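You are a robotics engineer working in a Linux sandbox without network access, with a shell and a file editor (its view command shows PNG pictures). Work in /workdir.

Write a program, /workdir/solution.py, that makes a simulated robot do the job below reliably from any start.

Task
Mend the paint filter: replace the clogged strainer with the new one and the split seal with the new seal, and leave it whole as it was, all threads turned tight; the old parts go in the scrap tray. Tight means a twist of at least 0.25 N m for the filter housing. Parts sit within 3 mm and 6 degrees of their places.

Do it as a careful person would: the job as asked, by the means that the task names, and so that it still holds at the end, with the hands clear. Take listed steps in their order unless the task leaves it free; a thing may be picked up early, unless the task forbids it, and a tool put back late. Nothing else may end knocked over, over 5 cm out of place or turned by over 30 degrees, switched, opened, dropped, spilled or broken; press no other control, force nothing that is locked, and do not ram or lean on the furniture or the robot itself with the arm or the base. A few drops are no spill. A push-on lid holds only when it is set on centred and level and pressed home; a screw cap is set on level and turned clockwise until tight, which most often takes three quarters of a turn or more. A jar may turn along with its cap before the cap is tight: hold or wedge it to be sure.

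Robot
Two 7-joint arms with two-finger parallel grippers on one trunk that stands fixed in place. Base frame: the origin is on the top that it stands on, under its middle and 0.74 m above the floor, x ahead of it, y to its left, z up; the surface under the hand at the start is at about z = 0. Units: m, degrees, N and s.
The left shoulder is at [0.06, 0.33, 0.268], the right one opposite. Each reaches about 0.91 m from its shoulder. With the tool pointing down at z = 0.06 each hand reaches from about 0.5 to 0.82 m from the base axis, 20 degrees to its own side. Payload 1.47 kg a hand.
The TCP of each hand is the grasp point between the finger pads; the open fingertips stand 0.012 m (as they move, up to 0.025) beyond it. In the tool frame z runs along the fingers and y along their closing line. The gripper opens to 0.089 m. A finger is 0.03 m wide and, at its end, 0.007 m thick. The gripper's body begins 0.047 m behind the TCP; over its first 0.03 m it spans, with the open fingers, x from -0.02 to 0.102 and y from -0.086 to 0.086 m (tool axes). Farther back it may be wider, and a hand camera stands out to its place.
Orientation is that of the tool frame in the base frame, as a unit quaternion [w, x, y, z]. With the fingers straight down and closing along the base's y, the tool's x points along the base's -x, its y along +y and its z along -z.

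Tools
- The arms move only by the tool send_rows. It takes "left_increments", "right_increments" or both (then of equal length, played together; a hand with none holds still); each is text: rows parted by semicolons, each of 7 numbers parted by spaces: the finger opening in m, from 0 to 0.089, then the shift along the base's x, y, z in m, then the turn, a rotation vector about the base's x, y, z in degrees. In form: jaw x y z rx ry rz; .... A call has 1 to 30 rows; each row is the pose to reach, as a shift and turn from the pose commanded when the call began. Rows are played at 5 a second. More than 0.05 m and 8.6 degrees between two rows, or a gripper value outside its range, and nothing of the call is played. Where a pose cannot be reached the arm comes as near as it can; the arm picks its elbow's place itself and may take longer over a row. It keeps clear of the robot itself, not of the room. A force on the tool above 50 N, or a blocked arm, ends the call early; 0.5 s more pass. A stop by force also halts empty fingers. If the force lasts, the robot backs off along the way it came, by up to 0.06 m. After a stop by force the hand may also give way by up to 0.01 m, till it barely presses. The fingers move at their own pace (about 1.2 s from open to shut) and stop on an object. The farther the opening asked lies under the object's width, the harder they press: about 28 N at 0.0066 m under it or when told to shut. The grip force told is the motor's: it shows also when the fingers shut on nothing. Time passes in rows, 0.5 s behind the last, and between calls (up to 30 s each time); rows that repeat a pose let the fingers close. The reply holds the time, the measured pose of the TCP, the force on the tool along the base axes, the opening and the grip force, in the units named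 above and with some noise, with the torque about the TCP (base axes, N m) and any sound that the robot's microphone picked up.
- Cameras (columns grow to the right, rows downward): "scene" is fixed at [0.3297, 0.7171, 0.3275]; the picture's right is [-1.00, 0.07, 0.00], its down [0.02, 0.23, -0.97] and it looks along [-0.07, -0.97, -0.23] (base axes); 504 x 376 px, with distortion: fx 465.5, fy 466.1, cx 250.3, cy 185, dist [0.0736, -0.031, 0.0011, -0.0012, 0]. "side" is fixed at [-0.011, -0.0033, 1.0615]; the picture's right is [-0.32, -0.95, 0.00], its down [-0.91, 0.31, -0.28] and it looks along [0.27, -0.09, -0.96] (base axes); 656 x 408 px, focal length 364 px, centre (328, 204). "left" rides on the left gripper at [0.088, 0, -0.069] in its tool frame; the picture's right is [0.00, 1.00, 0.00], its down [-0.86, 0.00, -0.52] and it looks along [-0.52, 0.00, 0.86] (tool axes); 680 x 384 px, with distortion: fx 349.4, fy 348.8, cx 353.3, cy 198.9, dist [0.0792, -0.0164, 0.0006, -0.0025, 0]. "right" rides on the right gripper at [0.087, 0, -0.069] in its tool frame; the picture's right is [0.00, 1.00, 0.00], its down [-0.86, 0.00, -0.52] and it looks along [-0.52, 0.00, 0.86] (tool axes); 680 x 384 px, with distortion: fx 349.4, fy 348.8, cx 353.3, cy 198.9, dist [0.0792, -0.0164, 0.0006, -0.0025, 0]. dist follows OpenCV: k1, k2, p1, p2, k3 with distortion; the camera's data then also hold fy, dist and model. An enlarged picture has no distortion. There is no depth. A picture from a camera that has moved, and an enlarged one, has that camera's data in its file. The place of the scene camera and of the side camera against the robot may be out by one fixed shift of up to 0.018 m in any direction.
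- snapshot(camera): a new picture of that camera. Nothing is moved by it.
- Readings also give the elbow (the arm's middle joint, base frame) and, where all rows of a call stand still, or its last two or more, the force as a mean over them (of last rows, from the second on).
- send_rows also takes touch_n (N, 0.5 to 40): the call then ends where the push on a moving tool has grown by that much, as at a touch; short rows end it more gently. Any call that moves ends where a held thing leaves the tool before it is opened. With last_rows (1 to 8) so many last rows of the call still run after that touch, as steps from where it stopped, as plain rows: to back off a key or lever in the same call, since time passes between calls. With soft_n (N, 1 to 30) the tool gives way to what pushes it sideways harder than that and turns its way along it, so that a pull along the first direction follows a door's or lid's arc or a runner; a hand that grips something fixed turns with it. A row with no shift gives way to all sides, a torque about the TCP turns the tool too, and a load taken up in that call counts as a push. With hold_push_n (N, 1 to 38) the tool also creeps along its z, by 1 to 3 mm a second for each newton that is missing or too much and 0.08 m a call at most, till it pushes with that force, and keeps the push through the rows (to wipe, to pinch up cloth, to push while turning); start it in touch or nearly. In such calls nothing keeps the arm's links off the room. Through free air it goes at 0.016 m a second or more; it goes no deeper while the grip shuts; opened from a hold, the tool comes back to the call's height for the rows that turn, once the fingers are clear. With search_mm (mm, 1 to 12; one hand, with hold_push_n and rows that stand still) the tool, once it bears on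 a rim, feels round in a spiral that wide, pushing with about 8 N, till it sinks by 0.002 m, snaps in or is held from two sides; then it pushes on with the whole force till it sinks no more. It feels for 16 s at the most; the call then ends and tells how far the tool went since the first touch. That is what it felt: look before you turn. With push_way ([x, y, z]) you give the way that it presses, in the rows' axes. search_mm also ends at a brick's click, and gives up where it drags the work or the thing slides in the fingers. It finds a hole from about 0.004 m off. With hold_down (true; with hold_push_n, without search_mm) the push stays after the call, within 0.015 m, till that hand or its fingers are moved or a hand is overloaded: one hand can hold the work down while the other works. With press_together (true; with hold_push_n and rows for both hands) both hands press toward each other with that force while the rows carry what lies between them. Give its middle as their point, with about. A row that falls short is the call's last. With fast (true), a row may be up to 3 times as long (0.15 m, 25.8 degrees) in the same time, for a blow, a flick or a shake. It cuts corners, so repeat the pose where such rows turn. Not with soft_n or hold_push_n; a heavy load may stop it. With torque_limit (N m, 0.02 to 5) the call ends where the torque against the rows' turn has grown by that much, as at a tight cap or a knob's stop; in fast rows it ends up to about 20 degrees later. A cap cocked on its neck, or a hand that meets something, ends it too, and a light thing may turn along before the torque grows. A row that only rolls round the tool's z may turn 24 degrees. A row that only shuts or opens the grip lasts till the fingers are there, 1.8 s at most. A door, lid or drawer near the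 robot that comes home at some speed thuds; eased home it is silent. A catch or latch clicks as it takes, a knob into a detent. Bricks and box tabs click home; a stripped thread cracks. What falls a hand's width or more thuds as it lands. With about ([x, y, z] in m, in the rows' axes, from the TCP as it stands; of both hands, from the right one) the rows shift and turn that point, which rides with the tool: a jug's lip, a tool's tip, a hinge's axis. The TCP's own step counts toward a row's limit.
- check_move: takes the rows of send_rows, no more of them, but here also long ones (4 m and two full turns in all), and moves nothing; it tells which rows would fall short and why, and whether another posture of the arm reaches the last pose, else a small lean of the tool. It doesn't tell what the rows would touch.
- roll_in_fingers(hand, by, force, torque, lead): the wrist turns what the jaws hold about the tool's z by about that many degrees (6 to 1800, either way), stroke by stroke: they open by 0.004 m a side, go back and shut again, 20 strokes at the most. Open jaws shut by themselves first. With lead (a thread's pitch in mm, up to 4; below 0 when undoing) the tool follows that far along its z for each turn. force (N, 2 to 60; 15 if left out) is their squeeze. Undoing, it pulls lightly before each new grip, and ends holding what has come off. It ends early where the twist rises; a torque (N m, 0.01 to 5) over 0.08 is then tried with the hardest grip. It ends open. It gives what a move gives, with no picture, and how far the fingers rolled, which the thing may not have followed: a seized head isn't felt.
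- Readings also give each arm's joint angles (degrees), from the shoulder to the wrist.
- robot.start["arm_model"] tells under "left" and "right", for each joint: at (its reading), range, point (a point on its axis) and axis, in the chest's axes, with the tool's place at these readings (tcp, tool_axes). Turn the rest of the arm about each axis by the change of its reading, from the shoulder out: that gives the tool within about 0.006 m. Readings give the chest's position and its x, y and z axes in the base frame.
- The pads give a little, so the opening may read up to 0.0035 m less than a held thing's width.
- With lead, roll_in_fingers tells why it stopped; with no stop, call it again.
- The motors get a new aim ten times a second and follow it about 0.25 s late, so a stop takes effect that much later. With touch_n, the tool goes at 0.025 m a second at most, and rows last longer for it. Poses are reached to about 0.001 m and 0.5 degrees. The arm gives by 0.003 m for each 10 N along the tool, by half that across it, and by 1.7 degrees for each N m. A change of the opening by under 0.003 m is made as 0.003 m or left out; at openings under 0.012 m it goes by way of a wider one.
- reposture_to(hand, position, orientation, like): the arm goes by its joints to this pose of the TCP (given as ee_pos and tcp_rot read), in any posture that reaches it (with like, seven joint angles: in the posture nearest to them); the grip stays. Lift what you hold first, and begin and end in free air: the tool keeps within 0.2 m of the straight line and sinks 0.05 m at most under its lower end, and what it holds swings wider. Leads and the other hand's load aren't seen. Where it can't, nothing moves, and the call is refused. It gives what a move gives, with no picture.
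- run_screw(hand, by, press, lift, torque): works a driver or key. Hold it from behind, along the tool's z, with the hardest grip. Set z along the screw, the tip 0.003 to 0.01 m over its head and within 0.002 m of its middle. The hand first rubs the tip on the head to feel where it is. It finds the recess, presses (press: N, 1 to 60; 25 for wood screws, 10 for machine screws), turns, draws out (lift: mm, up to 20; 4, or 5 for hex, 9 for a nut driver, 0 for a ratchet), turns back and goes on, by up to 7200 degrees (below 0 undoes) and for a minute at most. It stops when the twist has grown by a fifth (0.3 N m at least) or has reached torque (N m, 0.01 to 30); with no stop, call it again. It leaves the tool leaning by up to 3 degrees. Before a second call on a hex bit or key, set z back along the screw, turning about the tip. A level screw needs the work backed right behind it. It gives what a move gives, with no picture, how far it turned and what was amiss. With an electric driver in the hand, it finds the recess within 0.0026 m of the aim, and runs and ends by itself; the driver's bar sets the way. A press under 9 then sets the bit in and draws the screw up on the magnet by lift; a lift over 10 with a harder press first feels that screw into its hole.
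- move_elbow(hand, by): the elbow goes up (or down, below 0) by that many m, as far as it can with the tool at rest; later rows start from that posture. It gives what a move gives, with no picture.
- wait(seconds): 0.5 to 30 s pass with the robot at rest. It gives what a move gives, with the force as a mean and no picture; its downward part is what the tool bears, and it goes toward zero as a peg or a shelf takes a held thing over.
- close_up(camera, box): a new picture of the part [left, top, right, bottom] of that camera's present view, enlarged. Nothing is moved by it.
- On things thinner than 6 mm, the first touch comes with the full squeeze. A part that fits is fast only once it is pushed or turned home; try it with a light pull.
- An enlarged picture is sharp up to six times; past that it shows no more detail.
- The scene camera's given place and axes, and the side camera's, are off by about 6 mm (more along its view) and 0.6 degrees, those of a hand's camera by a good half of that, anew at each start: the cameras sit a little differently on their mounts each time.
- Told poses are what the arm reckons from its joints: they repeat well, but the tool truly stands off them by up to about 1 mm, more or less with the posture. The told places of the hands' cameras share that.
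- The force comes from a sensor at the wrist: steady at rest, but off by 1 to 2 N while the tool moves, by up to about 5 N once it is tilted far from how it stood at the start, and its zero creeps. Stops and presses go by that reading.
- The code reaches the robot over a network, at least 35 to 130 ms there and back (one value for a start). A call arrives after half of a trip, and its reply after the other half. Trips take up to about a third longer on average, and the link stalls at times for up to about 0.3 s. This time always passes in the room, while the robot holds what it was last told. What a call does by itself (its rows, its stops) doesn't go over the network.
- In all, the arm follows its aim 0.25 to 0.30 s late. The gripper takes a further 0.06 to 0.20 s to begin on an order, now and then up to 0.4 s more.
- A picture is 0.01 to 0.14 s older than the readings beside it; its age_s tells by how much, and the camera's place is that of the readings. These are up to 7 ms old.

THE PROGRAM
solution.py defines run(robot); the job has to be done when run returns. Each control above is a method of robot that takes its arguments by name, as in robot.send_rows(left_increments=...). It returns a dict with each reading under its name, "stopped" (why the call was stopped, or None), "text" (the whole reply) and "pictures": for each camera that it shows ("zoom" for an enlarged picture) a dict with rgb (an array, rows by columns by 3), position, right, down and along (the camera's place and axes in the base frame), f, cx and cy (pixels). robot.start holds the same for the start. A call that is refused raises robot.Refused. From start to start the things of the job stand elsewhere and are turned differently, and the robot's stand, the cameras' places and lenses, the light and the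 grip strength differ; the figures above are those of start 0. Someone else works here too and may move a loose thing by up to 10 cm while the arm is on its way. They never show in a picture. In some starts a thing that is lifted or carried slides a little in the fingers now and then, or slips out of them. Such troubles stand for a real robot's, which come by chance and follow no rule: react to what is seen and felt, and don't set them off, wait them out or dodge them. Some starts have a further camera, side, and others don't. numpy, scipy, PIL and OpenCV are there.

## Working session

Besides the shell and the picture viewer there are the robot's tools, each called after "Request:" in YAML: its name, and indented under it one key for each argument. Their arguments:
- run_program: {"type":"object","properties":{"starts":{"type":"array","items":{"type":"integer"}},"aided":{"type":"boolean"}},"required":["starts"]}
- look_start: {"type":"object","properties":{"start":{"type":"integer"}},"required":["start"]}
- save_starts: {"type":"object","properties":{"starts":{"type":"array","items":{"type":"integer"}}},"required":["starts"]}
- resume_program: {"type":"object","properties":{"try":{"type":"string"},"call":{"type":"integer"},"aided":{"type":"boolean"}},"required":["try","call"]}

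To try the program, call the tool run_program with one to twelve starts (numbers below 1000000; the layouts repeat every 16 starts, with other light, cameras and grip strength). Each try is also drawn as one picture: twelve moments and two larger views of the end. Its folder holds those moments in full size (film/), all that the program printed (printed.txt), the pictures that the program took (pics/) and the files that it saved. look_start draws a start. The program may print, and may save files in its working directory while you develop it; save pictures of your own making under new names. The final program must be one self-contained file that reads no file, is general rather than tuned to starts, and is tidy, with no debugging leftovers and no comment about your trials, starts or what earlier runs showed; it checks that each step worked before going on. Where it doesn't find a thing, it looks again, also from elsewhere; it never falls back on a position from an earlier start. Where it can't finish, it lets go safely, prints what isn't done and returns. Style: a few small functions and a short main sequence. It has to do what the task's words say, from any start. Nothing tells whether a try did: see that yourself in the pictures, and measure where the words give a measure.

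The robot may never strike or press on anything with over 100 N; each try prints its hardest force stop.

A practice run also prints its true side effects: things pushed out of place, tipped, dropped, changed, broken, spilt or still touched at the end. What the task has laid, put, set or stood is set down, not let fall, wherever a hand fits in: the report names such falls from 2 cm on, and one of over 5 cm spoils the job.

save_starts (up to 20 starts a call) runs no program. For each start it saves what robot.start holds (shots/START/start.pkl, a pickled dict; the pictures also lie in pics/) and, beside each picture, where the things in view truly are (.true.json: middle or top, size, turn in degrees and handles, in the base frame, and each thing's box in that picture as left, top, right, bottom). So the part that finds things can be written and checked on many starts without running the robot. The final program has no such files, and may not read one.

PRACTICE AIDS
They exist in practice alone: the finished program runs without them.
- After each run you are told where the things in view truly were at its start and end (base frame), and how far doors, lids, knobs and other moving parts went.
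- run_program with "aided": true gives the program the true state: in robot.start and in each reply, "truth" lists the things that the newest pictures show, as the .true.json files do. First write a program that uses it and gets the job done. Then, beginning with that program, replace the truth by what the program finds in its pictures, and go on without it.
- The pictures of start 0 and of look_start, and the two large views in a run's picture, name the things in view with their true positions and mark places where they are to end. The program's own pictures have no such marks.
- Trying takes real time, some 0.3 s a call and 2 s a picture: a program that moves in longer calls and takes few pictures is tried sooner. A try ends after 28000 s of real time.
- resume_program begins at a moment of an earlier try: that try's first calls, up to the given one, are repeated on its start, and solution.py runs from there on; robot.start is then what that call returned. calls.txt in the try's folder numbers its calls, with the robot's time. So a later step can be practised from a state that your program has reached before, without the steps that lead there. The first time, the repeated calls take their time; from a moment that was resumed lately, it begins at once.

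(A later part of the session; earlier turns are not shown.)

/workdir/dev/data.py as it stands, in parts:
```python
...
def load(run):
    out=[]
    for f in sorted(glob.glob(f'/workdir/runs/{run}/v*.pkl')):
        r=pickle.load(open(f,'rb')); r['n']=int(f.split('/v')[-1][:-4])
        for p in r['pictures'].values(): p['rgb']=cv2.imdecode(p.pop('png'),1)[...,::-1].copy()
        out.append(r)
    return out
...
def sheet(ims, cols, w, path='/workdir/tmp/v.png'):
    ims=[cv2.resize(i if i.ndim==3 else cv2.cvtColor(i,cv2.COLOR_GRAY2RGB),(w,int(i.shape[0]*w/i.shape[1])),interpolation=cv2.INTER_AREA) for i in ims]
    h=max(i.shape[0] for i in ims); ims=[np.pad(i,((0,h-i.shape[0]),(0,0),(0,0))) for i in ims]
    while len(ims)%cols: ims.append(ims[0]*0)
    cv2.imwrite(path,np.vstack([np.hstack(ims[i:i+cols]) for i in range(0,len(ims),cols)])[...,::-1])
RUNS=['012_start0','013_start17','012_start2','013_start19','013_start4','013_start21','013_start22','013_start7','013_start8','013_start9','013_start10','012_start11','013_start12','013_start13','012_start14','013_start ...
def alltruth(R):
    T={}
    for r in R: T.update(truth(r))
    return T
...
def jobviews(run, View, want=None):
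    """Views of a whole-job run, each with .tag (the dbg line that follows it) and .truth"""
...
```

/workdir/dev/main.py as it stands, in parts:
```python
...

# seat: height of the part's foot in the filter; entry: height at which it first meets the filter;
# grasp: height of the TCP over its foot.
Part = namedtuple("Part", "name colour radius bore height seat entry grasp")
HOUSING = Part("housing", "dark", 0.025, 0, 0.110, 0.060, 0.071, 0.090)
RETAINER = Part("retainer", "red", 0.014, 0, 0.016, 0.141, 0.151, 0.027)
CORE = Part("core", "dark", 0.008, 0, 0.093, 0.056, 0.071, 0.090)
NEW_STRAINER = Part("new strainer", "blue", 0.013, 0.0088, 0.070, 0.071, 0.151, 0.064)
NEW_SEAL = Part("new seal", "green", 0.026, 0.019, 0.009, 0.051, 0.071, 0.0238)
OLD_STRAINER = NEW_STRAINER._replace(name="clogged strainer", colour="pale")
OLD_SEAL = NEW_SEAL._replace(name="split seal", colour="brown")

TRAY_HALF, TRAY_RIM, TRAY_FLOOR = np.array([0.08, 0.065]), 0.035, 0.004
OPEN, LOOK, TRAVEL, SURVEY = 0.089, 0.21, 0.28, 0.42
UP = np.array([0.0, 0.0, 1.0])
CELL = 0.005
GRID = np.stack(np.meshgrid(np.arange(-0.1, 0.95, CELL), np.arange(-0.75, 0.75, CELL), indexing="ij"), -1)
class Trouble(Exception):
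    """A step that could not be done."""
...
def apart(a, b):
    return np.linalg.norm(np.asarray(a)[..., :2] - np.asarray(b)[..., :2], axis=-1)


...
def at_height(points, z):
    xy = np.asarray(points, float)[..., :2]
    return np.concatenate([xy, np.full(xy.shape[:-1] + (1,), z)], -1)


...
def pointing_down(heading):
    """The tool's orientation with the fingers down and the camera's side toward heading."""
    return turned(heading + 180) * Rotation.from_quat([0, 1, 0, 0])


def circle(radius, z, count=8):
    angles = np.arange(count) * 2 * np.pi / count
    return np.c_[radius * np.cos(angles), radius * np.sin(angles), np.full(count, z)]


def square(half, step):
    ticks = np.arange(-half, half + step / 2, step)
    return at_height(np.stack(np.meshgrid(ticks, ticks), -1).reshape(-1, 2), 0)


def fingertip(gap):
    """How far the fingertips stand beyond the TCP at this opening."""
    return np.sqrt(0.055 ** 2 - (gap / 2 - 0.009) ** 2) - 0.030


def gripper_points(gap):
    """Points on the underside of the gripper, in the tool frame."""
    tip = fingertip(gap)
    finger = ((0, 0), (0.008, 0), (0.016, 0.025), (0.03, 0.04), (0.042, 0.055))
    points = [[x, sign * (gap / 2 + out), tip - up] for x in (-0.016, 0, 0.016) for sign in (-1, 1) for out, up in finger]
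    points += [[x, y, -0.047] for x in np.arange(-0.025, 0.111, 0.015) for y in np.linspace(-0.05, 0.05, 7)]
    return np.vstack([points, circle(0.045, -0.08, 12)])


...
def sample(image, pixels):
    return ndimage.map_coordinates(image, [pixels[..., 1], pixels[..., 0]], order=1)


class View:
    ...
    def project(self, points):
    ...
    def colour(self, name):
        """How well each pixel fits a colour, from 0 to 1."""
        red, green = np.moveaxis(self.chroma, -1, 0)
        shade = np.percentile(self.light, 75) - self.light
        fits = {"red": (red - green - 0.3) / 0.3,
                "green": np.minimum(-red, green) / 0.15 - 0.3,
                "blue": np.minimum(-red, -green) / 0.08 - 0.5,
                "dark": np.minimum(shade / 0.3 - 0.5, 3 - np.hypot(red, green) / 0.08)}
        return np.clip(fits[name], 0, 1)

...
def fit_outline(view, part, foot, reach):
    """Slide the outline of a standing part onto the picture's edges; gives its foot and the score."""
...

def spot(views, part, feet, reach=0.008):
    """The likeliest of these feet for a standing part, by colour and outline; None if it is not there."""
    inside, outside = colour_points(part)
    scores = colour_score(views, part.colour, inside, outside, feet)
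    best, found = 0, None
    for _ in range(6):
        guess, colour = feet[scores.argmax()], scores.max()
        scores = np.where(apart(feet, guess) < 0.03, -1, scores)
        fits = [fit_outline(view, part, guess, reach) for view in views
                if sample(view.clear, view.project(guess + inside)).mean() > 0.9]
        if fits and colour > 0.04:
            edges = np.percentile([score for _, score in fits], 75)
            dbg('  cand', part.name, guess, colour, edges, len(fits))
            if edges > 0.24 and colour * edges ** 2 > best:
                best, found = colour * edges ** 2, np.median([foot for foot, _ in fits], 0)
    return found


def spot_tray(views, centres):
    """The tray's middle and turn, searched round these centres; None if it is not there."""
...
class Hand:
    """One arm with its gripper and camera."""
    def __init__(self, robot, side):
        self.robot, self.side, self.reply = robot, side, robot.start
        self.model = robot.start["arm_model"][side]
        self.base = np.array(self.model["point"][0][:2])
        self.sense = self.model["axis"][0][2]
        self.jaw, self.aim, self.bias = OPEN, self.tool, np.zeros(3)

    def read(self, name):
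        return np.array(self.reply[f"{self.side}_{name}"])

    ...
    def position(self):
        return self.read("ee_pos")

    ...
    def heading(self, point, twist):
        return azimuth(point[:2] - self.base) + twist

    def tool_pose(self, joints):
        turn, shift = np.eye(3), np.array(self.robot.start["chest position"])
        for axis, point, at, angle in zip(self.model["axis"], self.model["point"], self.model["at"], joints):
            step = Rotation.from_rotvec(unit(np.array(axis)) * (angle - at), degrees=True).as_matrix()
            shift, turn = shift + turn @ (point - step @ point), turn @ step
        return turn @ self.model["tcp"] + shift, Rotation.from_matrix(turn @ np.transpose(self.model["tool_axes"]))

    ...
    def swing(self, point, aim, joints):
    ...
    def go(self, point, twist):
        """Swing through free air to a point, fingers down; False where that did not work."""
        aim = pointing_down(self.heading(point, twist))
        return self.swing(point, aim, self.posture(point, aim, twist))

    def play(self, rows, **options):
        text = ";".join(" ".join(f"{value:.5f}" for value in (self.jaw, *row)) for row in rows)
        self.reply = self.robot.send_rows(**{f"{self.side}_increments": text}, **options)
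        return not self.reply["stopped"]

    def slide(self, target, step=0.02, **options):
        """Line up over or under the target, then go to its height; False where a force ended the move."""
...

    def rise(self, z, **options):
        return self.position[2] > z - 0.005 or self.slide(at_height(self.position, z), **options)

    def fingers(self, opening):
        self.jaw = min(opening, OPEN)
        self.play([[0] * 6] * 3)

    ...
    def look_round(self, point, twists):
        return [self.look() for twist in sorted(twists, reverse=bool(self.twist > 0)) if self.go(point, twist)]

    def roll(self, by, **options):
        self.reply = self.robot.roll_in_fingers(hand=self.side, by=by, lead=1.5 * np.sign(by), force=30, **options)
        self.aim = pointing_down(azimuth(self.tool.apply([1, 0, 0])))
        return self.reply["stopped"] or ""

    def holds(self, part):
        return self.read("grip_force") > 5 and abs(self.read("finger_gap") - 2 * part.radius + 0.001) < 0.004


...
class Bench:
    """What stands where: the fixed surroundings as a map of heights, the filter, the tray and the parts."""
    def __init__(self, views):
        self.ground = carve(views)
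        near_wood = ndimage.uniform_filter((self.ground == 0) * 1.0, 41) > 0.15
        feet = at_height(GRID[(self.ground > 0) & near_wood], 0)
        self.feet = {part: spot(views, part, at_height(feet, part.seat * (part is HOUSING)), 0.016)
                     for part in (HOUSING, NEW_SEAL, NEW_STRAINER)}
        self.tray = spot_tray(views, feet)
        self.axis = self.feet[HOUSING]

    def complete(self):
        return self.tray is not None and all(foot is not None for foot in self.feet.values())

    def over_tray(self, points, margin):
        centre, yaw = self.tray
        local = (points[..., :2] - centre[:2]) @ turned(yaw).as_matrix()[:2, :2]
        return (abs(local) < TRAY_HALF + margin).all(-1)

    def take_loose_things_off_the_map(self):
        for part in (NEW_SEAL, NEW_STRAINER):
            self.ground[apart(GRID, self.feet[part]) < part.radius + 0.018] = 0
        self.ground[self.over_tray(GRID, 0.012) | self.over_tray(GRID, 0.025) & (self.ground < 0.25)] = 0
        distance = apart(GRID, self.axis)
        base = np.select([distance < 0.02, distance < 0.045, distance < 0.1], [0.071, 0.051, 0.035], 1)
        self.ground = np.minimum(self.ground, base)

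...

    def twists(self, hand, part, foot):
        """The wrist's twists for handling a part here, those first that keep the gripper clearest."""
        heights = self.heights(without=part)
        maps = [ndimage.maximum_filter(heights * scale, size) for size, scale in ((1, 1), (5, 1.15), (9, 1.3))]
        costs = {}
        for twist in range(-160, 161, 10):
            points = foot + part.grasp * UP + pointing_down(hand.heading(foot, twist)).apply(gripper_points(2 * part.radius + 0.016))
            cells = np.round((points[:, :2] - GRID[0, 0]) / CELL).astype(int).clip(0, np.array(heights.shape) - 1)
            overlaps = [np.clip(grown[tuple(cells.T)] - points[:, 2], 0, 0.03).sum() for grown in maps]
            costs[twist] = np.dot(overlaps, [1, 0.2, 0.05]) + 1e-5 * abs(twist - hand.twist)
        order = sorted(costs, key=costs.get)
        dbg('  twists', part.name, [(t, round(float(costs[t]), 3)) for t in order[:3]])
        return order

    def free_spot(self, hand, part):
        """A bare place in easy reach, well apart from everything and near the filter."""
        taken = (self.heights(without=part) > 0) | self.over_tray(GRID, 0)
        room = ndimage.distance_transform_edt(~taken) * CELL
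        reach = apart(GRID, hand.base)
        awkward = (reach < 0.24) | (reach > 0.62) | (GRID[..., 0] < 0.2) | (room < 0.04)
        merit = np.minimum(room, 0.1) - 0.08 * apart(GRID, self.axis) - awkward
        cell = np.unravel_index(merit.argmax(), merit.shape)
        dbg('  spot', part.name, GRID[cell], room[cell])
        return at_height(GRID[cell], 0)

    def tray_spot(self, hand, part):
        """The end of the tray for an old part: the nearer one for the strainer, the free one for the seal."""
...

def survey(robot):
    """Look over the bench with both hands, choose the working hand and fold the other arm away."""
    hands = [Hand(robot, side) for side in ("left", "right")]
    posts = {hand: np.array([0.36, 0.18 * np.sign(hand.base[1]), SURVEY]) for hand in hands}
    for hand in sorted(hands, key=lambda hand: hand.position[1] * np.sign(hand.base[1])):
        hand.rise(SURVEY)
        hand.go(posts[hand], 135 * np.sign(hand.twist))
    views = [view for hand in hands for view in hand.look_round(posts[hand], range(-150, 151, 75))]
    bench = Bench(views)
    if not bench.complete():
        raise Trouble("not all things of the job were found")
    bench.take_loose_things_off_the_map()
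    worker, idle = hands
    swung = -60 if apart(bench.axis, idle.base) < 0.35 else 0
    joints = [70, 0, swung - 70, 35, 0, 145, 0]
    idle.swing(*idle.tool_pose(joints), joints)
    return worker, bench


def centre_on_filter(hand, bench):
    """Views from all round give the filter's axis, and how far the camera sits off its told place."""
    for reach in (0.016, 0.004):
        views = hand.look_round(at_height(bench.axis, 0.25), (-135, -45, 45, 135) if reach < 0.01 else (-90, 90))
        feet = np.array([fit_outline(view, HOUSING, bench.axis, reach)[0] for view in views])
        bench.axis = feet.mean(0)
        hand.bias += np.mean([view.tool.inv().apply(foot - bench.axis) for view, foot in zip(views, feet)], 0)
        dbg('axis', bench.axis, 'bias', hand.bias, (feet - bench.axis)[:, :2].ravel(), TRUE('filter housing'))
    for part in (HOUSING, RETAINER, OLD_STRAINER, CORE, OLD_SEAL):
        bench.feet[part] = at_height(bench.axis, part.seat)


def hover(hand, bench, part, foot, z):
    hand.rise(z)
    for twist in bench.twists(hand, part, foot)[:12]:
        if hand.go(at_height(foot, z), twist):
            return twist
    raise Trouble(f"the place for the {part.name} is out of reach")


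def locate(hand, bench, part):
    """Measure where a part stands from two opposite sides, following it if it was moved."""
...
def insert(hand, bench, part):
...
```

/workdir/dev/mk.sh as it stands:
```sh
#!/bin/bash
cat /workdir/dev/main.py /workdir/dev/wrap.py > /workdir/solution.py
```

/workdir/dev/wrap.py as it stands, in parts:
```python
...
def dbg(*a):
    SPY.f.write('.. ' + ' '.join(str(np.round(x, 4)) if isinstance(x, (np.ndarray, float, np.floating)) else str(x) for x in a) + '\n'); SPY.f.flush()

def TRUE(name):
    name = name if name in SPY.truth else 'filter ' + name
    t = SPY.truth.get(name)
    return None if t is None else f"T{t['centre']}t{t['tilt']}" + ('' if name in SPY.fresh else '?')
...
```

```bash
cd /workdir; cat > /tmp/f.py <<'E'
import sys,time,pickle,os,types; sys.path.insert(0,'/workdir/dev')
from data import *
import main; from main import *
main.dbg=lambda *a:None
tiles=[]
for i,run in enumerate(RUNS):
    R=load(run); T=alltruth(R)
    b=Bench.__new__(Bench); b.__dict__=pickle.load(open(f'/workdir/tmp/bench{i}.pkl','rb'))
    b.feet={p:at_height(T[p.name]['centre'],0) for p in (NEW_SEAL,NEW_STRAINER)}
    b.take_loose_things_off_the_map()
    out=[]
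    for n in ('filter housing','new seal','new strainer','scrap tray'):
        c=np.array(T[n]['centre'])
        out.append([round(float(apart(GRID,c)[b.ground>=h].min()),2) for h in (0.25,0.33)])
    print(i,out)
    H=b.ground
    im=cv2.applyColorMap((np.sqrt(H/0.45)*255).astype(np.uint8),cv2.COLORMAP_JET)[...,::-1]
    im=cv2.resize(im,None,fx=2,fy=2,interpolation=cv2.INTER_NEAREST)
    for n in ('filter housing','new seal','new strainer','scrap tray'):
        c=((np.array(T[n]['centre'][:2])-GRID[0,0])/CELL*2+1).astype(int); cv2.circle(im,(int(c[1]),int(c[0])),4,(255,255,255),-1)
    tiles.append(im[::-1,::-1].copy())
sheet(tiles,4,480)
E
python3 /tmp/f.py
```

```text
0 [[0.13, 0.13], [0.15, 0.15], [0.15, 0.15], [0.16, 0.16]]
1 [[0.1, 0.1], [0.17, 0.17], [0.28, 0.28], [0.16, 0.16]]
2 [[0.17, 0.17], [0.21, 0.21], [0.14, 0.14], [0.09, 0.09]]
3 [[0.12, 0.12], [0.12, 0.12], [0.15, 0.15], [0.15, 0.16]]
4 [[0.18, 0.18], [0.11, 0.11], [0.09, 0.2], [0.08, 0.21]]
5 [[0.13, 0.15], [0.15, 0.15], [0.07, 0.09], [0.1, 0.22]]
6 [[0.12, 0.12], [0.08, 0.08], [0.05, 0.05], [0.15, 0.15]]
7 [[0.18, 0.18], [0.15, 0.24], [0.07, 0.07], [0.09, 0.09]]
8 [[0.18, 0.18], [0.07, 0.08], [0.26, 0.26], [0.13, 0.13]]
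9 [[0.18, 0.18], [0.1, 0.1], [0.17, 0.17], [0.11, 0.11]]
10 [[0.12, 0.12], [0.18, 0.18], [0.09, 0.09], [0.16, 0.16]]
11 [[0.19, 0.21], [0.07, 0.07], [0.24, 0.24], [0.17, 0.17]]
12 [[0.17, 0.17], [0.09, 0.1], [0.1, 0.1], [0.1, 0.1]]
13 [[0.18, 0.2], [0.19, 0.2], [0.28, 0.29], [0.26, 0.26]]
14 [[0.18, 0.19], [0.09, 0.12], [0.19, 0.19], [0.11, 0.11]]
15 [[0.17, 0.17], [0.16, 0.17], [0.08, 0.08], [0.15, 0.15]]
```

View /workdir/tmp/v.png

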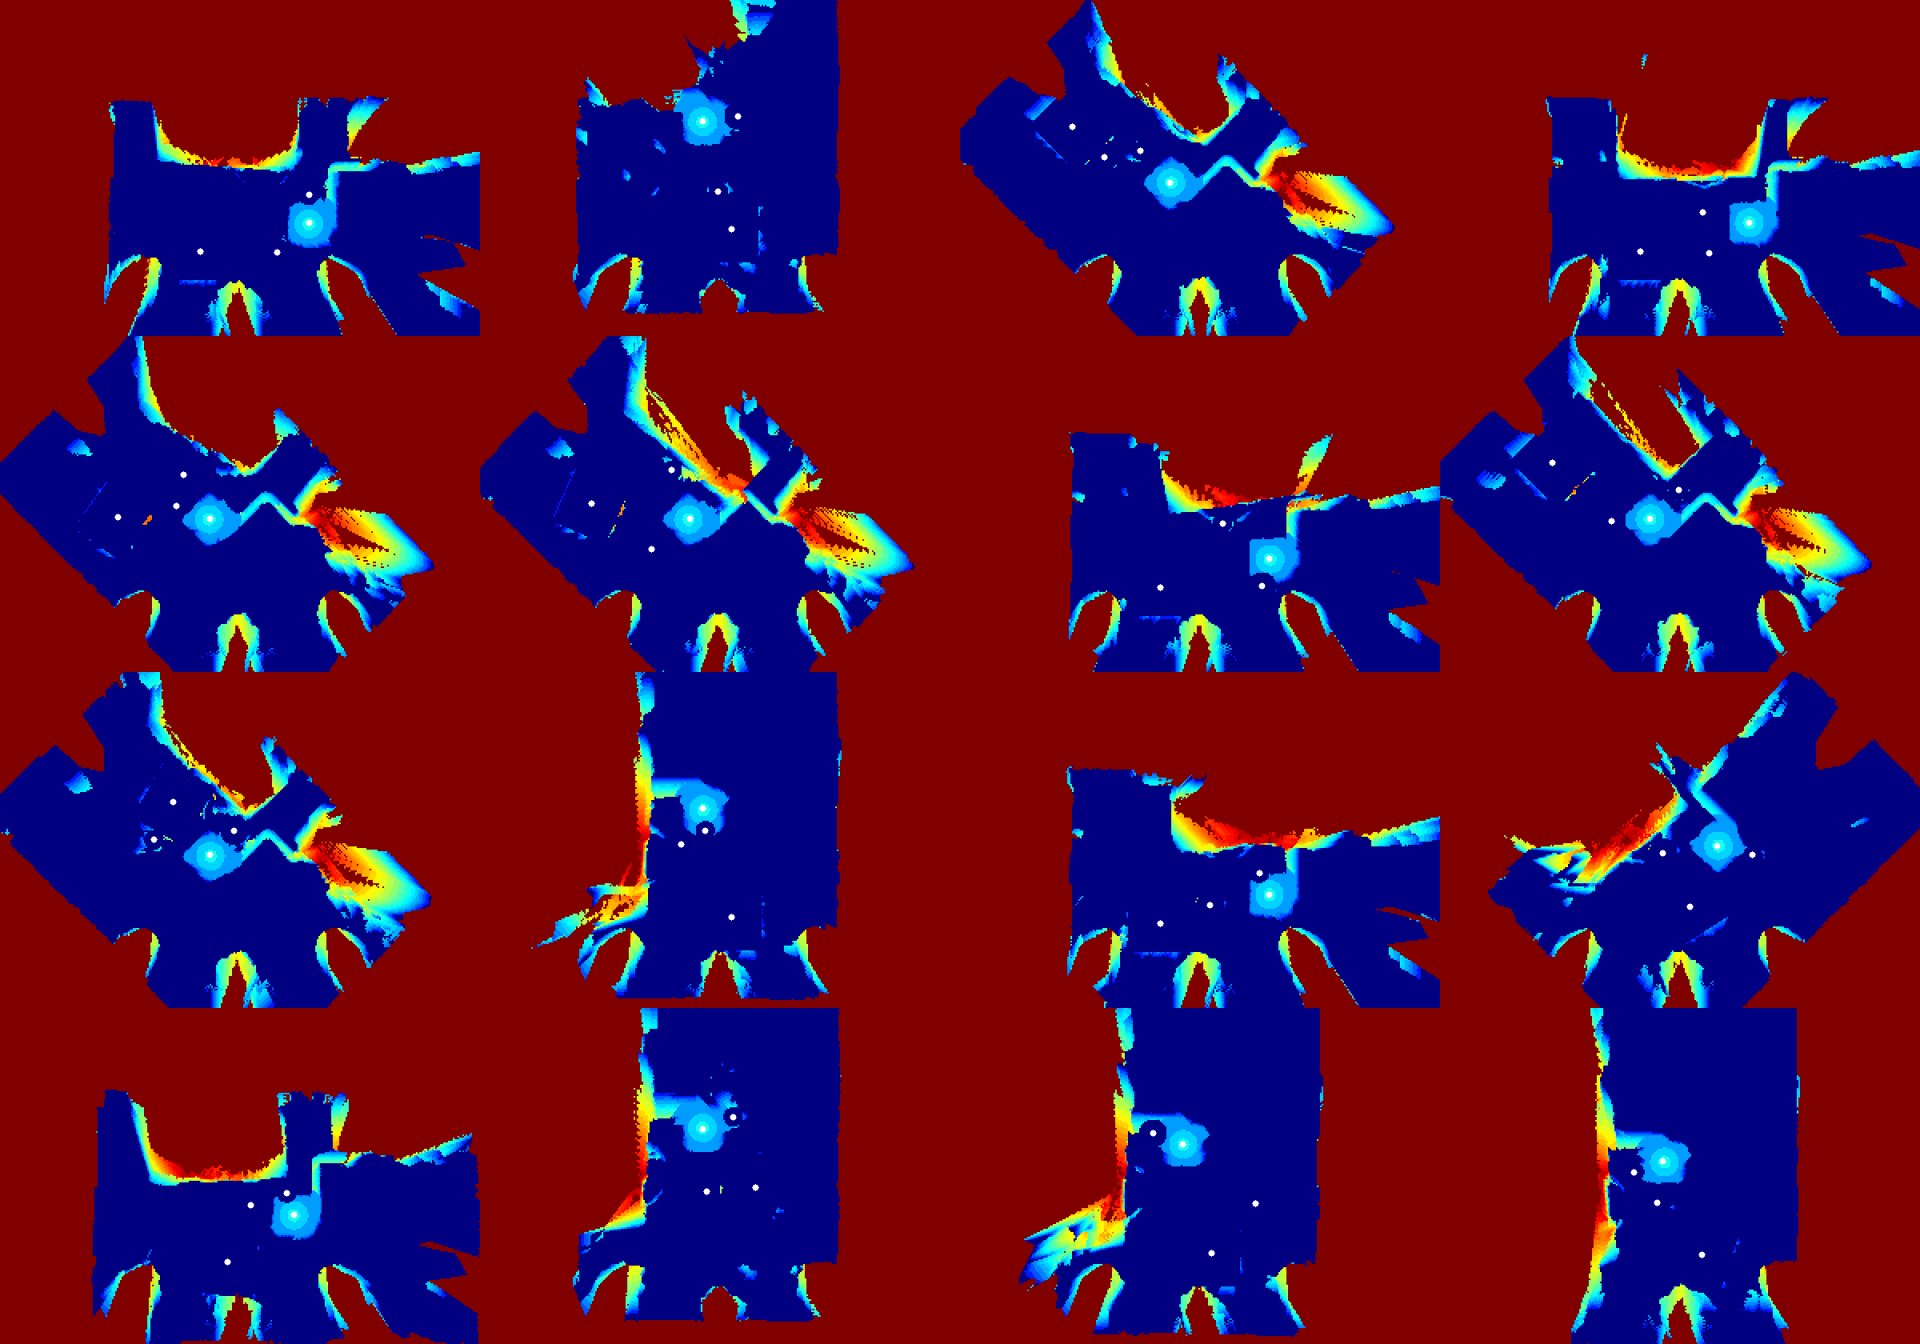

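```bash
cd /workdir; cp dev/main.py dev/main_v1.py; python3 - <<'E'
s=open('dev/main.py').read()
def rep(a,b,cnt=1):
    global s
    assert s.count(a)>=1,a
    s=s.replace(a,b)
# ---- parts
i=s.index('# seat: height'); j=s.index('UP = np.array')
s=s[:i]+'''# seat: height of the part's foot in the filter; entry: height at which it first meets the filter;
# grasp: height of the TCP over its foot; edges: the least score that its outline gets in a picture.
Part = namedtuple("Part", "name colour radius bore height seat entry grasp edges")
HOUSING = Part("housing", "dark", 0.025, 0, 0.110, 0.060, 0.071, 0.090, 0.22)
RETAINER = Part("retainer", "red", 0.014, 0, 0.016, 0.141, 0.151, 0.027, 0.33)
CORE = Part("core", "dark", 0.008, 0, 0.094, 0.056, 0.071, 0.090, 0.26)
NEW_STRAINER = Part("new strainer", "blue", 0.013, 0.0088, 0.070, 0.071, 0.151, 0.064, 0.26)
NEW_SEAL = Part("new seal", "green", 0.026, 0.019, 0.009, 0.051, 0.071, 0.0238, 0.26)
OLD_STRAINER = NEW_STRAINER._replace(name="clogged strainer", colour="pale")
OLD_SEAL = NEW_SEAL._replace(name="split seal", colour="brown")

THREAD_LENGTH, THREAD_PITCH = 0.0048, 1.5
TRAY_HALF, TRAY_RIM, TRAY_FLOOR = np.array([0.08, 0.065]), 0.035, 0.004
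OPEN, CARRY, LOOK, SURVEY = 0.089, 0.2, 0.22, 0.42
'''+s[j:]
rep('''def gripper_points(gap):''','''def opening(part):
    """The opening that passes over a part: least for a seal, which may lie in a narrow gap."""
    return 2 * part.radius + (0.009 if part.height < 0.01 else 0.016)


def finger_points(gap):
    """Points on the ends of the fingers, in the tool frame."""
    return np.array([[x, sign * (gap / 2 + out), fingertip(gap)]
                     for x in (-0.016, -0.008, 0, 0.008, 0.016) for sign in (-1, 1) for out in (0, 0.004, 0.008)])


def gripper_points(gap):''')
rep('''                "dark": np''','''                "wood": np.minimum((0.5 * red + 0.87 * green) / 0.1, 3 - abs(0.87 * red - 0.5 * green) / 0.06),
                "brown": np.minimum((0.87 * red - 0.5 * green) / 0.06, 2 - red / 0.4),
                "pale": -shade / 0.15,
                "dark": np''')
rep('def spot(views, part, feet, reach=0.008):','def spot(views, part, feet):')
rep('fit_outline(view, part, guess, reach) for','fit_outline(view, part, guess, 0.016) for')
rep('if edges > 0.24 and','if edges > part.edges and')
rep('''at_height(feet, part.seat * (part is HOUSING)), 0.016)''','''at_height(feet, part.seat * (part is HOUSING)))''')
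rep('''lead=1.5 * np.sign(by)''','''lead=THREAD_PITCH * np.sign(by)''')
rep('''    def rise(self, z, **options):
        return self.position[2] > z - 0.005 or self.slide(at_height(self.position, z), **options)

    def fingers(self, opening):
        self.jaw = min(opening, OPEN)
''','''    def rise(self, z):
        if self.position[2] < z - 0.005:
            self.slide(at_height(self.position, z), 0.01)

    def fingers(self, gap):
        self.jaw = gap
''')
i=s.index('    def twists(self, hand'); j=s.index('    def free_spot')
s=s[:i]+'''    def twists(self, hand, part, foot, views):
        """The wrist's twists for handling a part here, those first that keep the gripper clearest."""
        heights = self.heights(without=part)
        maps = [ndimage.maximum_filter(heights * scale, size) for size, scale in ((1, 1), (5, 1.15), (9, 1.3))]
        woods = [(view, view.colour("wood")) for view in views if part.grasp < 0.04]
        costs = {}
        for twist in range(-160, 161, 10):
            tcp, tool = foot + part.grasp * UP, pointing_down(hand.heading(foot, twist))
            points = tcp + tool.apply(gripper_points(opening(part)))
            overlaps = [np.clip(grown[cells(points)] - points[:, 2], 0, 0.03).sum() for grown in maps]
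            tips = at_height(tcp + tool.apply(finger_points(opening(part))), 0.01)
            clutter = sum(1 - sample(wood, view.project(tips)).mean() for view, wood in woods)
            costs[twist] = np.dot(overlaps, [1, 0.2, 0.05]) + 0.5 * clutter + 1e-5 * abs(twist - hand.twist)
        order = sorted(costs, key=costs.get)
        dbg('  twists', part.name, [(t, round(float(costs[t]), 3)) for t in order[:3]])
        return order

    def post(self, hand, point, z):
        """The nearest place to a point where the hand can turn all round."""
        reach = apart(GRID, hand.base)
        roomy = GRID[(ndimage.distance_transform_edt(self.ground < 0.25) * CELL > 0.12) & (reach > 0.24) & (reach < 0.66)]
        return at_height(roomy[apart(roomy, point).argmin()], z)

'''+s[j:]
rep('''def fingertip(gap):''','''def cells(points):
    """The map's cells under these points."""
    return tuple(np.round((points[:, :2] - GRID[0, 0]) / CELL).astype(int).clip(0, np.array(GRID.shape[:2]) - 1).T)


def fingertip(gap):''')
i=s.index('def survey(robot)')
s=s[:i]+'''def survey(robot):
    """Look over the bench with both hands, choose the working hand and fold the other arm away."""
    hands = [Hand(robot, side) for side in ("left", "right")]
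    for hand in sorted(hands, key=lambda hand: hand.position[1] * hand.outward):
        hand.rise(SURVEY)
        hand.go(np.array([0.36, 0.18 * hand.outward, SURVEY]), 135 * np.sign(hand.twist))
    views = []
    for x in (0.36, 0.28, 0.44):
        for hand in hands:
            views += hand.look_round(np.array([x, 0.18 * hand.outward, SURVEY]), range(-150, 151, 75))
        bench = Bench(views)
        if bench.complete():
            break
    else:
        raise Trouble("the filter, the new parts and the tray were not all found")
    bench.take_loose_things_off_the_map()
    places = np.array([bench.tray[0], *bench.feet.values()])
    worker, idle = sorted(hands, key=lambda hand: np.clip(abs(apart(places, hand.base) - 0.45), 0.23, 1).max())
    joints = [70, 0, -130 if apart(bench.axis, idle.base) < 0.35 else -70, 35, 0, 145, 0]
    idle.swing(*idle.tool_pose(joints), joints)
    return worker, bench


def centre_on_filter(hand, bench):
    """Views from all round give the filter's axis, and how far the camera sits off its told place."""
    for reach, twists in ((0.016, (-90, 90)), (0.004, (-135, -45, 45, 135))):
        views = hand.look_round(at_height(bench.axis, 0.25), twists)
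        feet = np.array([fit_outline(view, HOUSING, bench.axis, reach)[0] for view in views])
        bench.axis = feet.mean(0)
        hand.bias += np.mean([view.tool.inv().apply(foot - bench.axis) for view, foot in zip(views, feet)], 0)
        dbg('axis', bench.axis, 'bias', hand.bias, (feet - bench.axis)[:, :2].ravel(), TRUE('filter housing'))
    for part in (HOUSING, RETAINER, OLD_STRAINER, CORE, OLD_SEAL):
        bench.feet[part] = at_height(bench.axis, part.seat)


def look_at(hand, bench, point, z=LOOK):
    hand.rise(z)
    hand.fingers(OPEN)
    return hand.look_round(bench.post(hand, point, z), (-120, 0, 120))


def locate(hand, bench, part):
    """Measure where a part stands, looking ever wider if it is not where it was; gives the views."""
    for z, half in ((LOOK, 0.13), (SURVEY, 0.5), (LOOK, 0.13), (SURVEY, 0.5), (LOOK, 0.13)):
        guess = at_height(bench.feet[part], 0)
        views = look_at(hand, bench, guess, z)
        foot = spot(views, part, np.vstack([at_height(bench.axis, part.seat), guess + square(half, 0.004)]))
        dbg('locate', part.name, 'guess', guess, foot, len(views), TRUE(part.name))
        if foot is not None:
            bench.feet[part] = foot
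            if z == LOOK and apart(guess, foot) < 0.03:
                return views
    raise Trouble(f"the {part.name} was not found")


def hover(hand, bench, part, foot, z, views=()):
    """Swing over a place, with the wrist twisted so that the gripper has room below."""
    hand.rise(z)
    post = bench.post(hand, foot, z)
    for twist in bench.twists(hand, part, foot, views)[:16]:
        if (apart(post, foot) < 0.02 or hand.go(post, twist)) and hand.go(at_height(foot, z), twist):
            return
    raise Trouble(f"the place of the {part.name} is out of reach")


def grasp(hand, bench, part, views):
    """Take a standing part from above; what the fingers meet on the way is put on the map."""
    target = bench.feet[part] + part.grasp * UP
    hover(hand, bench, part, bench.feet[part], LOOK, views)
    hand.jaw = opening(part)
    hand.slide(at_height(target, LOOK))
    if hand.slide(target + 0.008 * UP, 0.005, touch_n=6) and hand.slide(target, 0.002, touch_n=6):
        hand.fingers(0)
    else:
        tips = hand.position + hand.tool.apply(finger_points(hand.jaw))
        np.maximum.at(bench.ground, cells(tips), tips[:, 2] + 0.02)
    dbg('grasp', part.name, hand.holds(part), 'off', (hand.position - target) * 1000, 'F', hand.tool.inv().apply(hand.read('contact_force')))
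    return hand.holds(part)


def carry(hand, bench, part, foot):
    """Bring the held part over a place; False if it left the fingers."""
    hand.rise(CARRY + part.grasp)
    if hand.holds(part):
        hover(hand, bench, part, foot, CARRY + part.grasp)
    return hand.holds(part)


def touch_down(hand, target, near):
    """Lower the held part until it touches, slowly from this near on; gives how far over the target that was."""
    if hand.slide(target + near * UP, 0.005, touch_n=4):
        hand.slide(target - 0.006 * UP, 0.0015, touch_n=3)
    return hand.position[2] - target[2]


def let_go(hand, bench, part):
    """Open the fingers and rise; False if they had lost the part before."""
    held = hand.holds(part)
    over_filter = apart(hand.position, bench.axis) < 0.015
    bench.feet[part] = at_height(bench.axis, part.seat) if over_filter else at_height(hand.position, 0)
    hand.fingers(opening(part))
    hand.rise(LOOK)
    dbg('let go', part.name, held, bench.feet[part])
    return held


def set_down(hand, bench, part, foot):
    if carry(hand, bench, part, foot):
        height = touch_down(hand, foot + part.grasp * UP, 0.02)
        dbg('touch', part.name, height * 1000)
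    return let_go(hand, bench, part)


def park(hand, bench, part):
    return set_down(hand, bench, part, bench.free_spot(hand, part))


def scrap(hand, bench, part):
    """Put an old part in the tray, and see that the tray is still round it."""
    set_there = set_down(hand, bench, part, bench.tray_spot(hand, part))
    centre, _ = bench.tray
    bench.tray = spot_tray(look_at(hand, bench, centre), centre + square(0.13, 0.01))
    dbg('tray', bench.tray, TRUE('scrap tray'))
    if bench.tray is None:
        raise Trouble("the tray was not found")
    return set_there and bench.over_tray(bench.feet[part], -part.radius)


def insert(hand, bench, part):
    """Lower a part into the filter; if it does not go home, park it to take it afresh."""
    rest = part.seat + THREAD_LENGTH * (part is HOUSING)
    target = at_height(bench.axis, rest + part.grasp)
    if carry(hand, bench, part, at_height(bench.axis, part.seat)):
        height = touch_down(hand, target, part.entry - rest + 0.015)
        dbg('touch', part.name, height * 1000)
        if height > 0.003 and hand.holds(part):
            hand.play([[0] * 6] * 5, hold_push_n=6, search_mm=3)
            dbg('searched', part.name, (hand.position - target) * 1000)
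            hand.slide(at_height(hand.position, target[2] - 0.006), 0.0015, touch_n=3)
            dbg('touch', part.name, (hand.position - target) * 1000)
    if hand.holds(part) and abs(hand.position[2] - target[2]) > 0.003:
        park(hand, bench, part)
        return False
    return let_go(hand, bench, part)


def unscrew(hand):
    """Turn the housing anticlockwise until it comes away under a light pull."""
    for turns in range(8):
        loose = "come off" in hand.roll(-900)
        if loose or turns >= 2:
            hand.fingers(0)
            start = hand.position
            if hand.slide(start + 0.012 * UP, 0.002, touch_n=10):
                return
            hand.slide(start, 0.002)
    raise Trouble("the housing does not come off")


def tighten(hand, bench):
    """Screw the housing on, and see by the turns that it took the whole thread."""
    if not grasp(hand, bench, HOUSING, ()):
        raise Trouble("the housing was not gripped for tightening")
    rolled = 0
    for _ in range(4):
        stop = hand.roll(900, torque=0.5)
        rolled += hand.reply["fingers rolled"]
        if "rose" in stop:
            break
    dbg('tight', rolled, stop)
    hand.rise(SURVEY)


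def move(hand, bench, part, put, screwed=False):
    """Take a part and put it somewhere, starting afresh whenever it was missed, lost or misplaced."""
    for attempt in range(6):
        in_filter = apart(bench.feet[part], bench.axis) < 0.005
        views = locate(hand, bench, part) if attempt or not in_filter else ()
        if grasp(hand, bench, part, views):
            if screwed:
                unscrew(hand)
                screwed = False
            if put(hand, bench, part):
                return
        else:
            hand.fingers(opening(part))
    raise Trouble(f"the {part.name} could not be put in its place")


def run(robot):
    try:
        hand, bench = survey(robot)
        dbg('survey', hand.side, *[(p.name, np.round(f, 3), TRUE(p.name)) for p, f in bench.feet.items()], bench.tray, TRUE('scrap tray'))
        centre_on_filter(hand, bench)
        move(hand, bench, HOUSING, park, screwed=True)
        for part, put in ((RETAINER, park), (OLD_STRAINER, scrap), (CORE, park), (OLD_SEAL, scrap)):
            move(hand, bench, part, put)
        for part in (NEW_SEAL, CORE, NEW_STRAINER, RETAINER, HOUSING):
            move(hand, bench, part, insert)
        tighten(hand, bench)
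    except Trouble as trouble:
        print("Not done:", trouble)
'''
rep('''        self.sense = self.model''','''        self.outward = np.sign(self.base[1])
        self.sense = self.model''')
open('dev/main.py','w').write(s)
E
grep -n "rolled" runs/015_start12/calls.txt | head -3; cat > /tmp/i.py <<'E'
import sys,time; sys.path.insert(0,'/workdir/dev')
from data import *
import main; from main import *
main.dbg=lambda *a:None
ims=[]
for run in ('015_start14','015_start6','015_start8','015_start3'):
    for v in jobviews(run,View,'locate new seal')[:1]+jobviews(run,View,'released split seal|released core')[:2]:
        ims+=[v.rgb]+[(v.colour(c)*255).astype(np.uint8) for c in ('wood','brown','pale')]
sheet(ims,8,250)
E
python3 /tmp/i.py; grep -n "fingers rolled\|fingers_rolled" dev/xlib.py dev/collect.py | head
```

```text
(no output)
```

View /workdir/tmp/v.png

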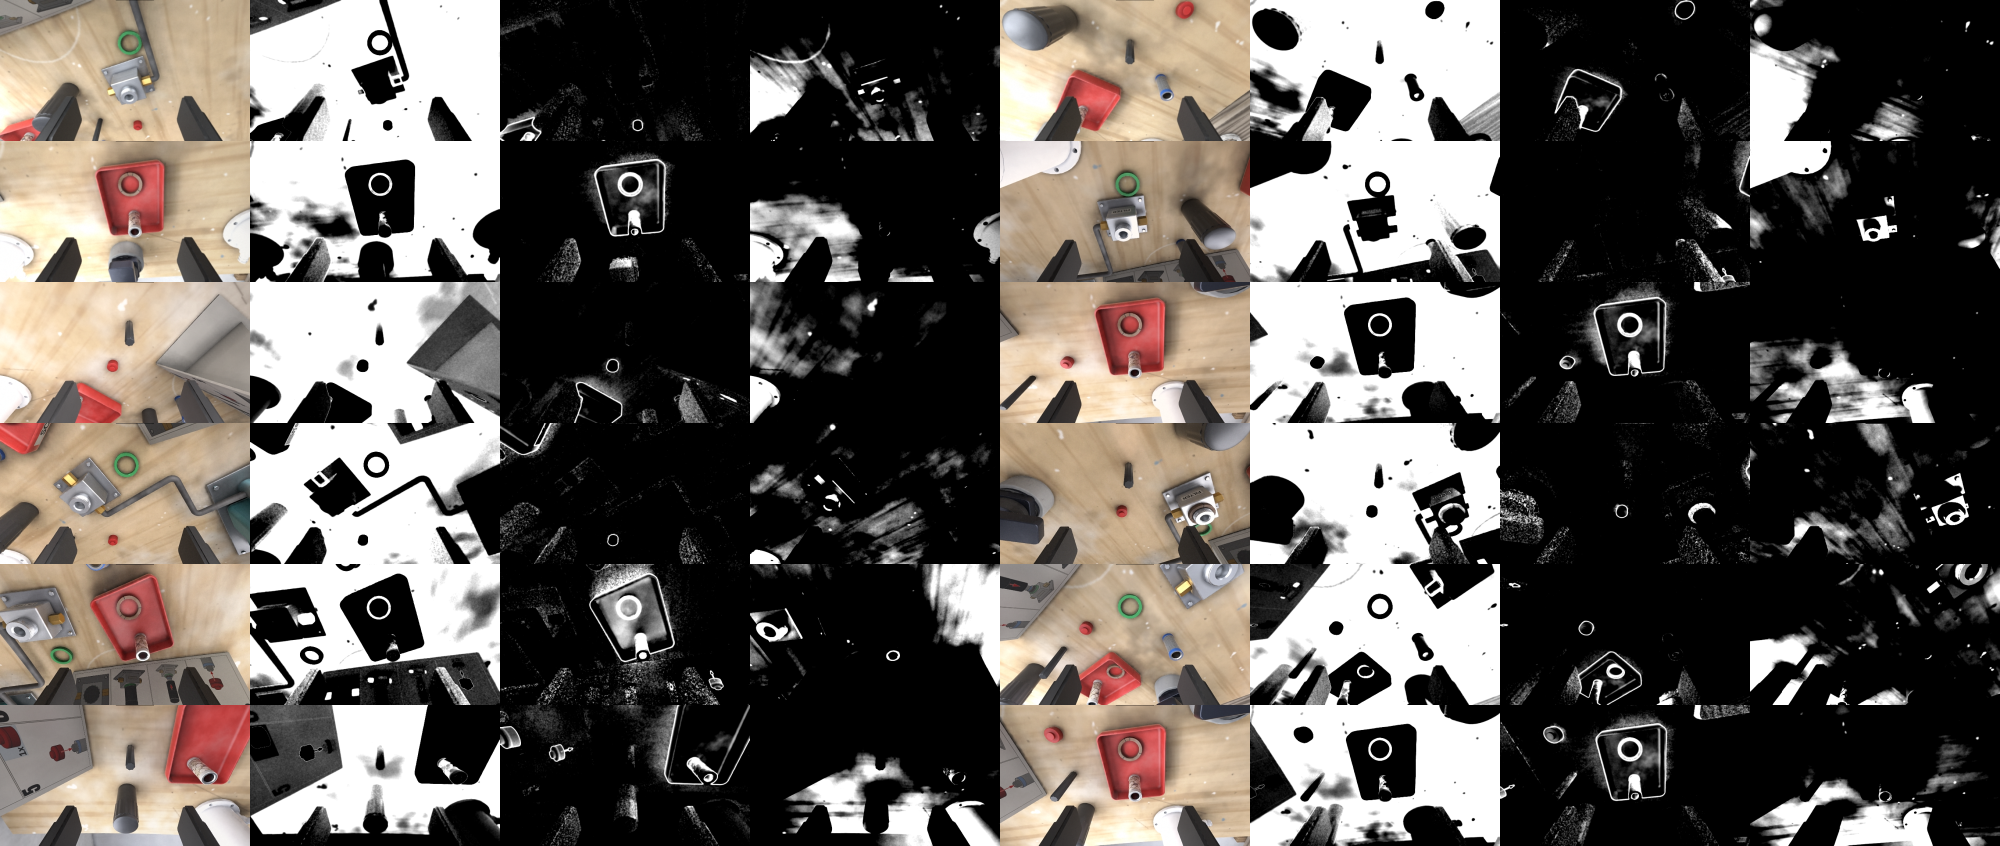

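```bash
cd /workdir; python3 - <<'E'
s=open('dev/main.py').read()
s=s.replace('''        rolled += hand.reply["fingers rolled"]
''','''        dbg('keys', [k for k in hand.reply if not k.startswith(('left', 'right'))])
        rolled += hand.reply.get("fingers rolled", 0)
''')
open('dev/main.py','w').write(s)
E
dev/mk.sh; python3 -c "import ast;ast.parse(open('solution.py').read())"; rm -rf runs/00* runs/010* runs/011*
```

```text
(no output)
```

Request:
run_program:
  starts: [14,2]
  aided: true

```text
start 14: the program ran to its end; ended at 929 s after 341 calls; force stops 1, the hardest at 50 N; side effects: pf bowl is still touched; picture: runs/016_start14/film.png
truly, at the start (base frame, m): new seal middle [0.556, 0.144, 0.005], turned -56.0 degrees; new strainer middle [0.335, -0.177, 0.035], turned -99.0 degrees; filter housing middle [0.52, 0.05, 0.117], turned 0.0 degrees; split seal middle [0.52, 0.05, 0.056], turned 0.0 degrees; scrap tray top [0.18, -0.04, 0.004], turned 0.0 degrees; leaflet middle [0.421, 0.341, 0.133], turned -1.0 degrees
truly, at the end (base frame, m): new seal middle [0.52, 0.051, 0.056], turned -57.0 degrees; new strainer middle [0.521, 0.05, 0.106], turned 6.0 degrees; filter retainer middle [0.523, 0.049, 0.152], turned 40.0 degrees; filter housing middle [0.52, 0.05, 0.117], turned -114.0 degrees; clogged strainer middle [0.138, -0.038, 0.039], turned -101.0 degrees; split seal middle [0.217, -0.042, 0.009], turned -165.0 degrees; scrap tray top [0.18, -0.04, 0.004], turned 0.0 degrees; leaflet middle [0.421, 0.341, 0.133], turned -1.0 degrees; scrap tray middle [0.18, -0.04, 0.018], turned 0.0 degrees

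start 2: the program ran to its end; ended at 749 s after 255 calls; force stops 1, the hardest at 50 N; side effects: pf bowl is still touched; picture: runs/016_start2/film.png
truly, at the start (base frame, m): new seal middle [0.456, 0.297, 0.005], turned 96.0 degrees; new strainer middle [0.476, 0.183, 0.035], turned -28.0 degrees; filter housing middle [0.375, 0.092, 0.117], turned -135.0 degrees; split seal middle [0.375, 0.092, 0.056], turned -135.0 degrees; scrap tray top [0.551, 0.396, 0.004], turned -135.0 degrees; scrap tray middle [0.551, 0.396, 0.018], turned -135.0 degrees
truly, at the end (base frame, m): new seal middle [0.374, 0.092, 0.056], turned 83.0 degrees; new strainer middle [0.373, 0.091, 0.106], turned 3.0 degrees; filter retainer middle [0.374, 0.092, 0.152], turned -165.0 degrees; filter housing middle [0.375, 0.092, 0.117], turned -126.0 degrees; clogged strainer middle [0.582, 0.429, 0.039], turned 23.0 degrees; split seal middle [0.526, 0.369, 0.009], turned -3.0 degrees; scrap tray top [0.551, 0.396, 0.004], turned -135.0 degrees; leaflet middle [0.701, 0.088, 0.133], turned -127.0 degrees; scrap tray middle [0.551, 0.396, 0.018], turned -135.0 degrees
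```

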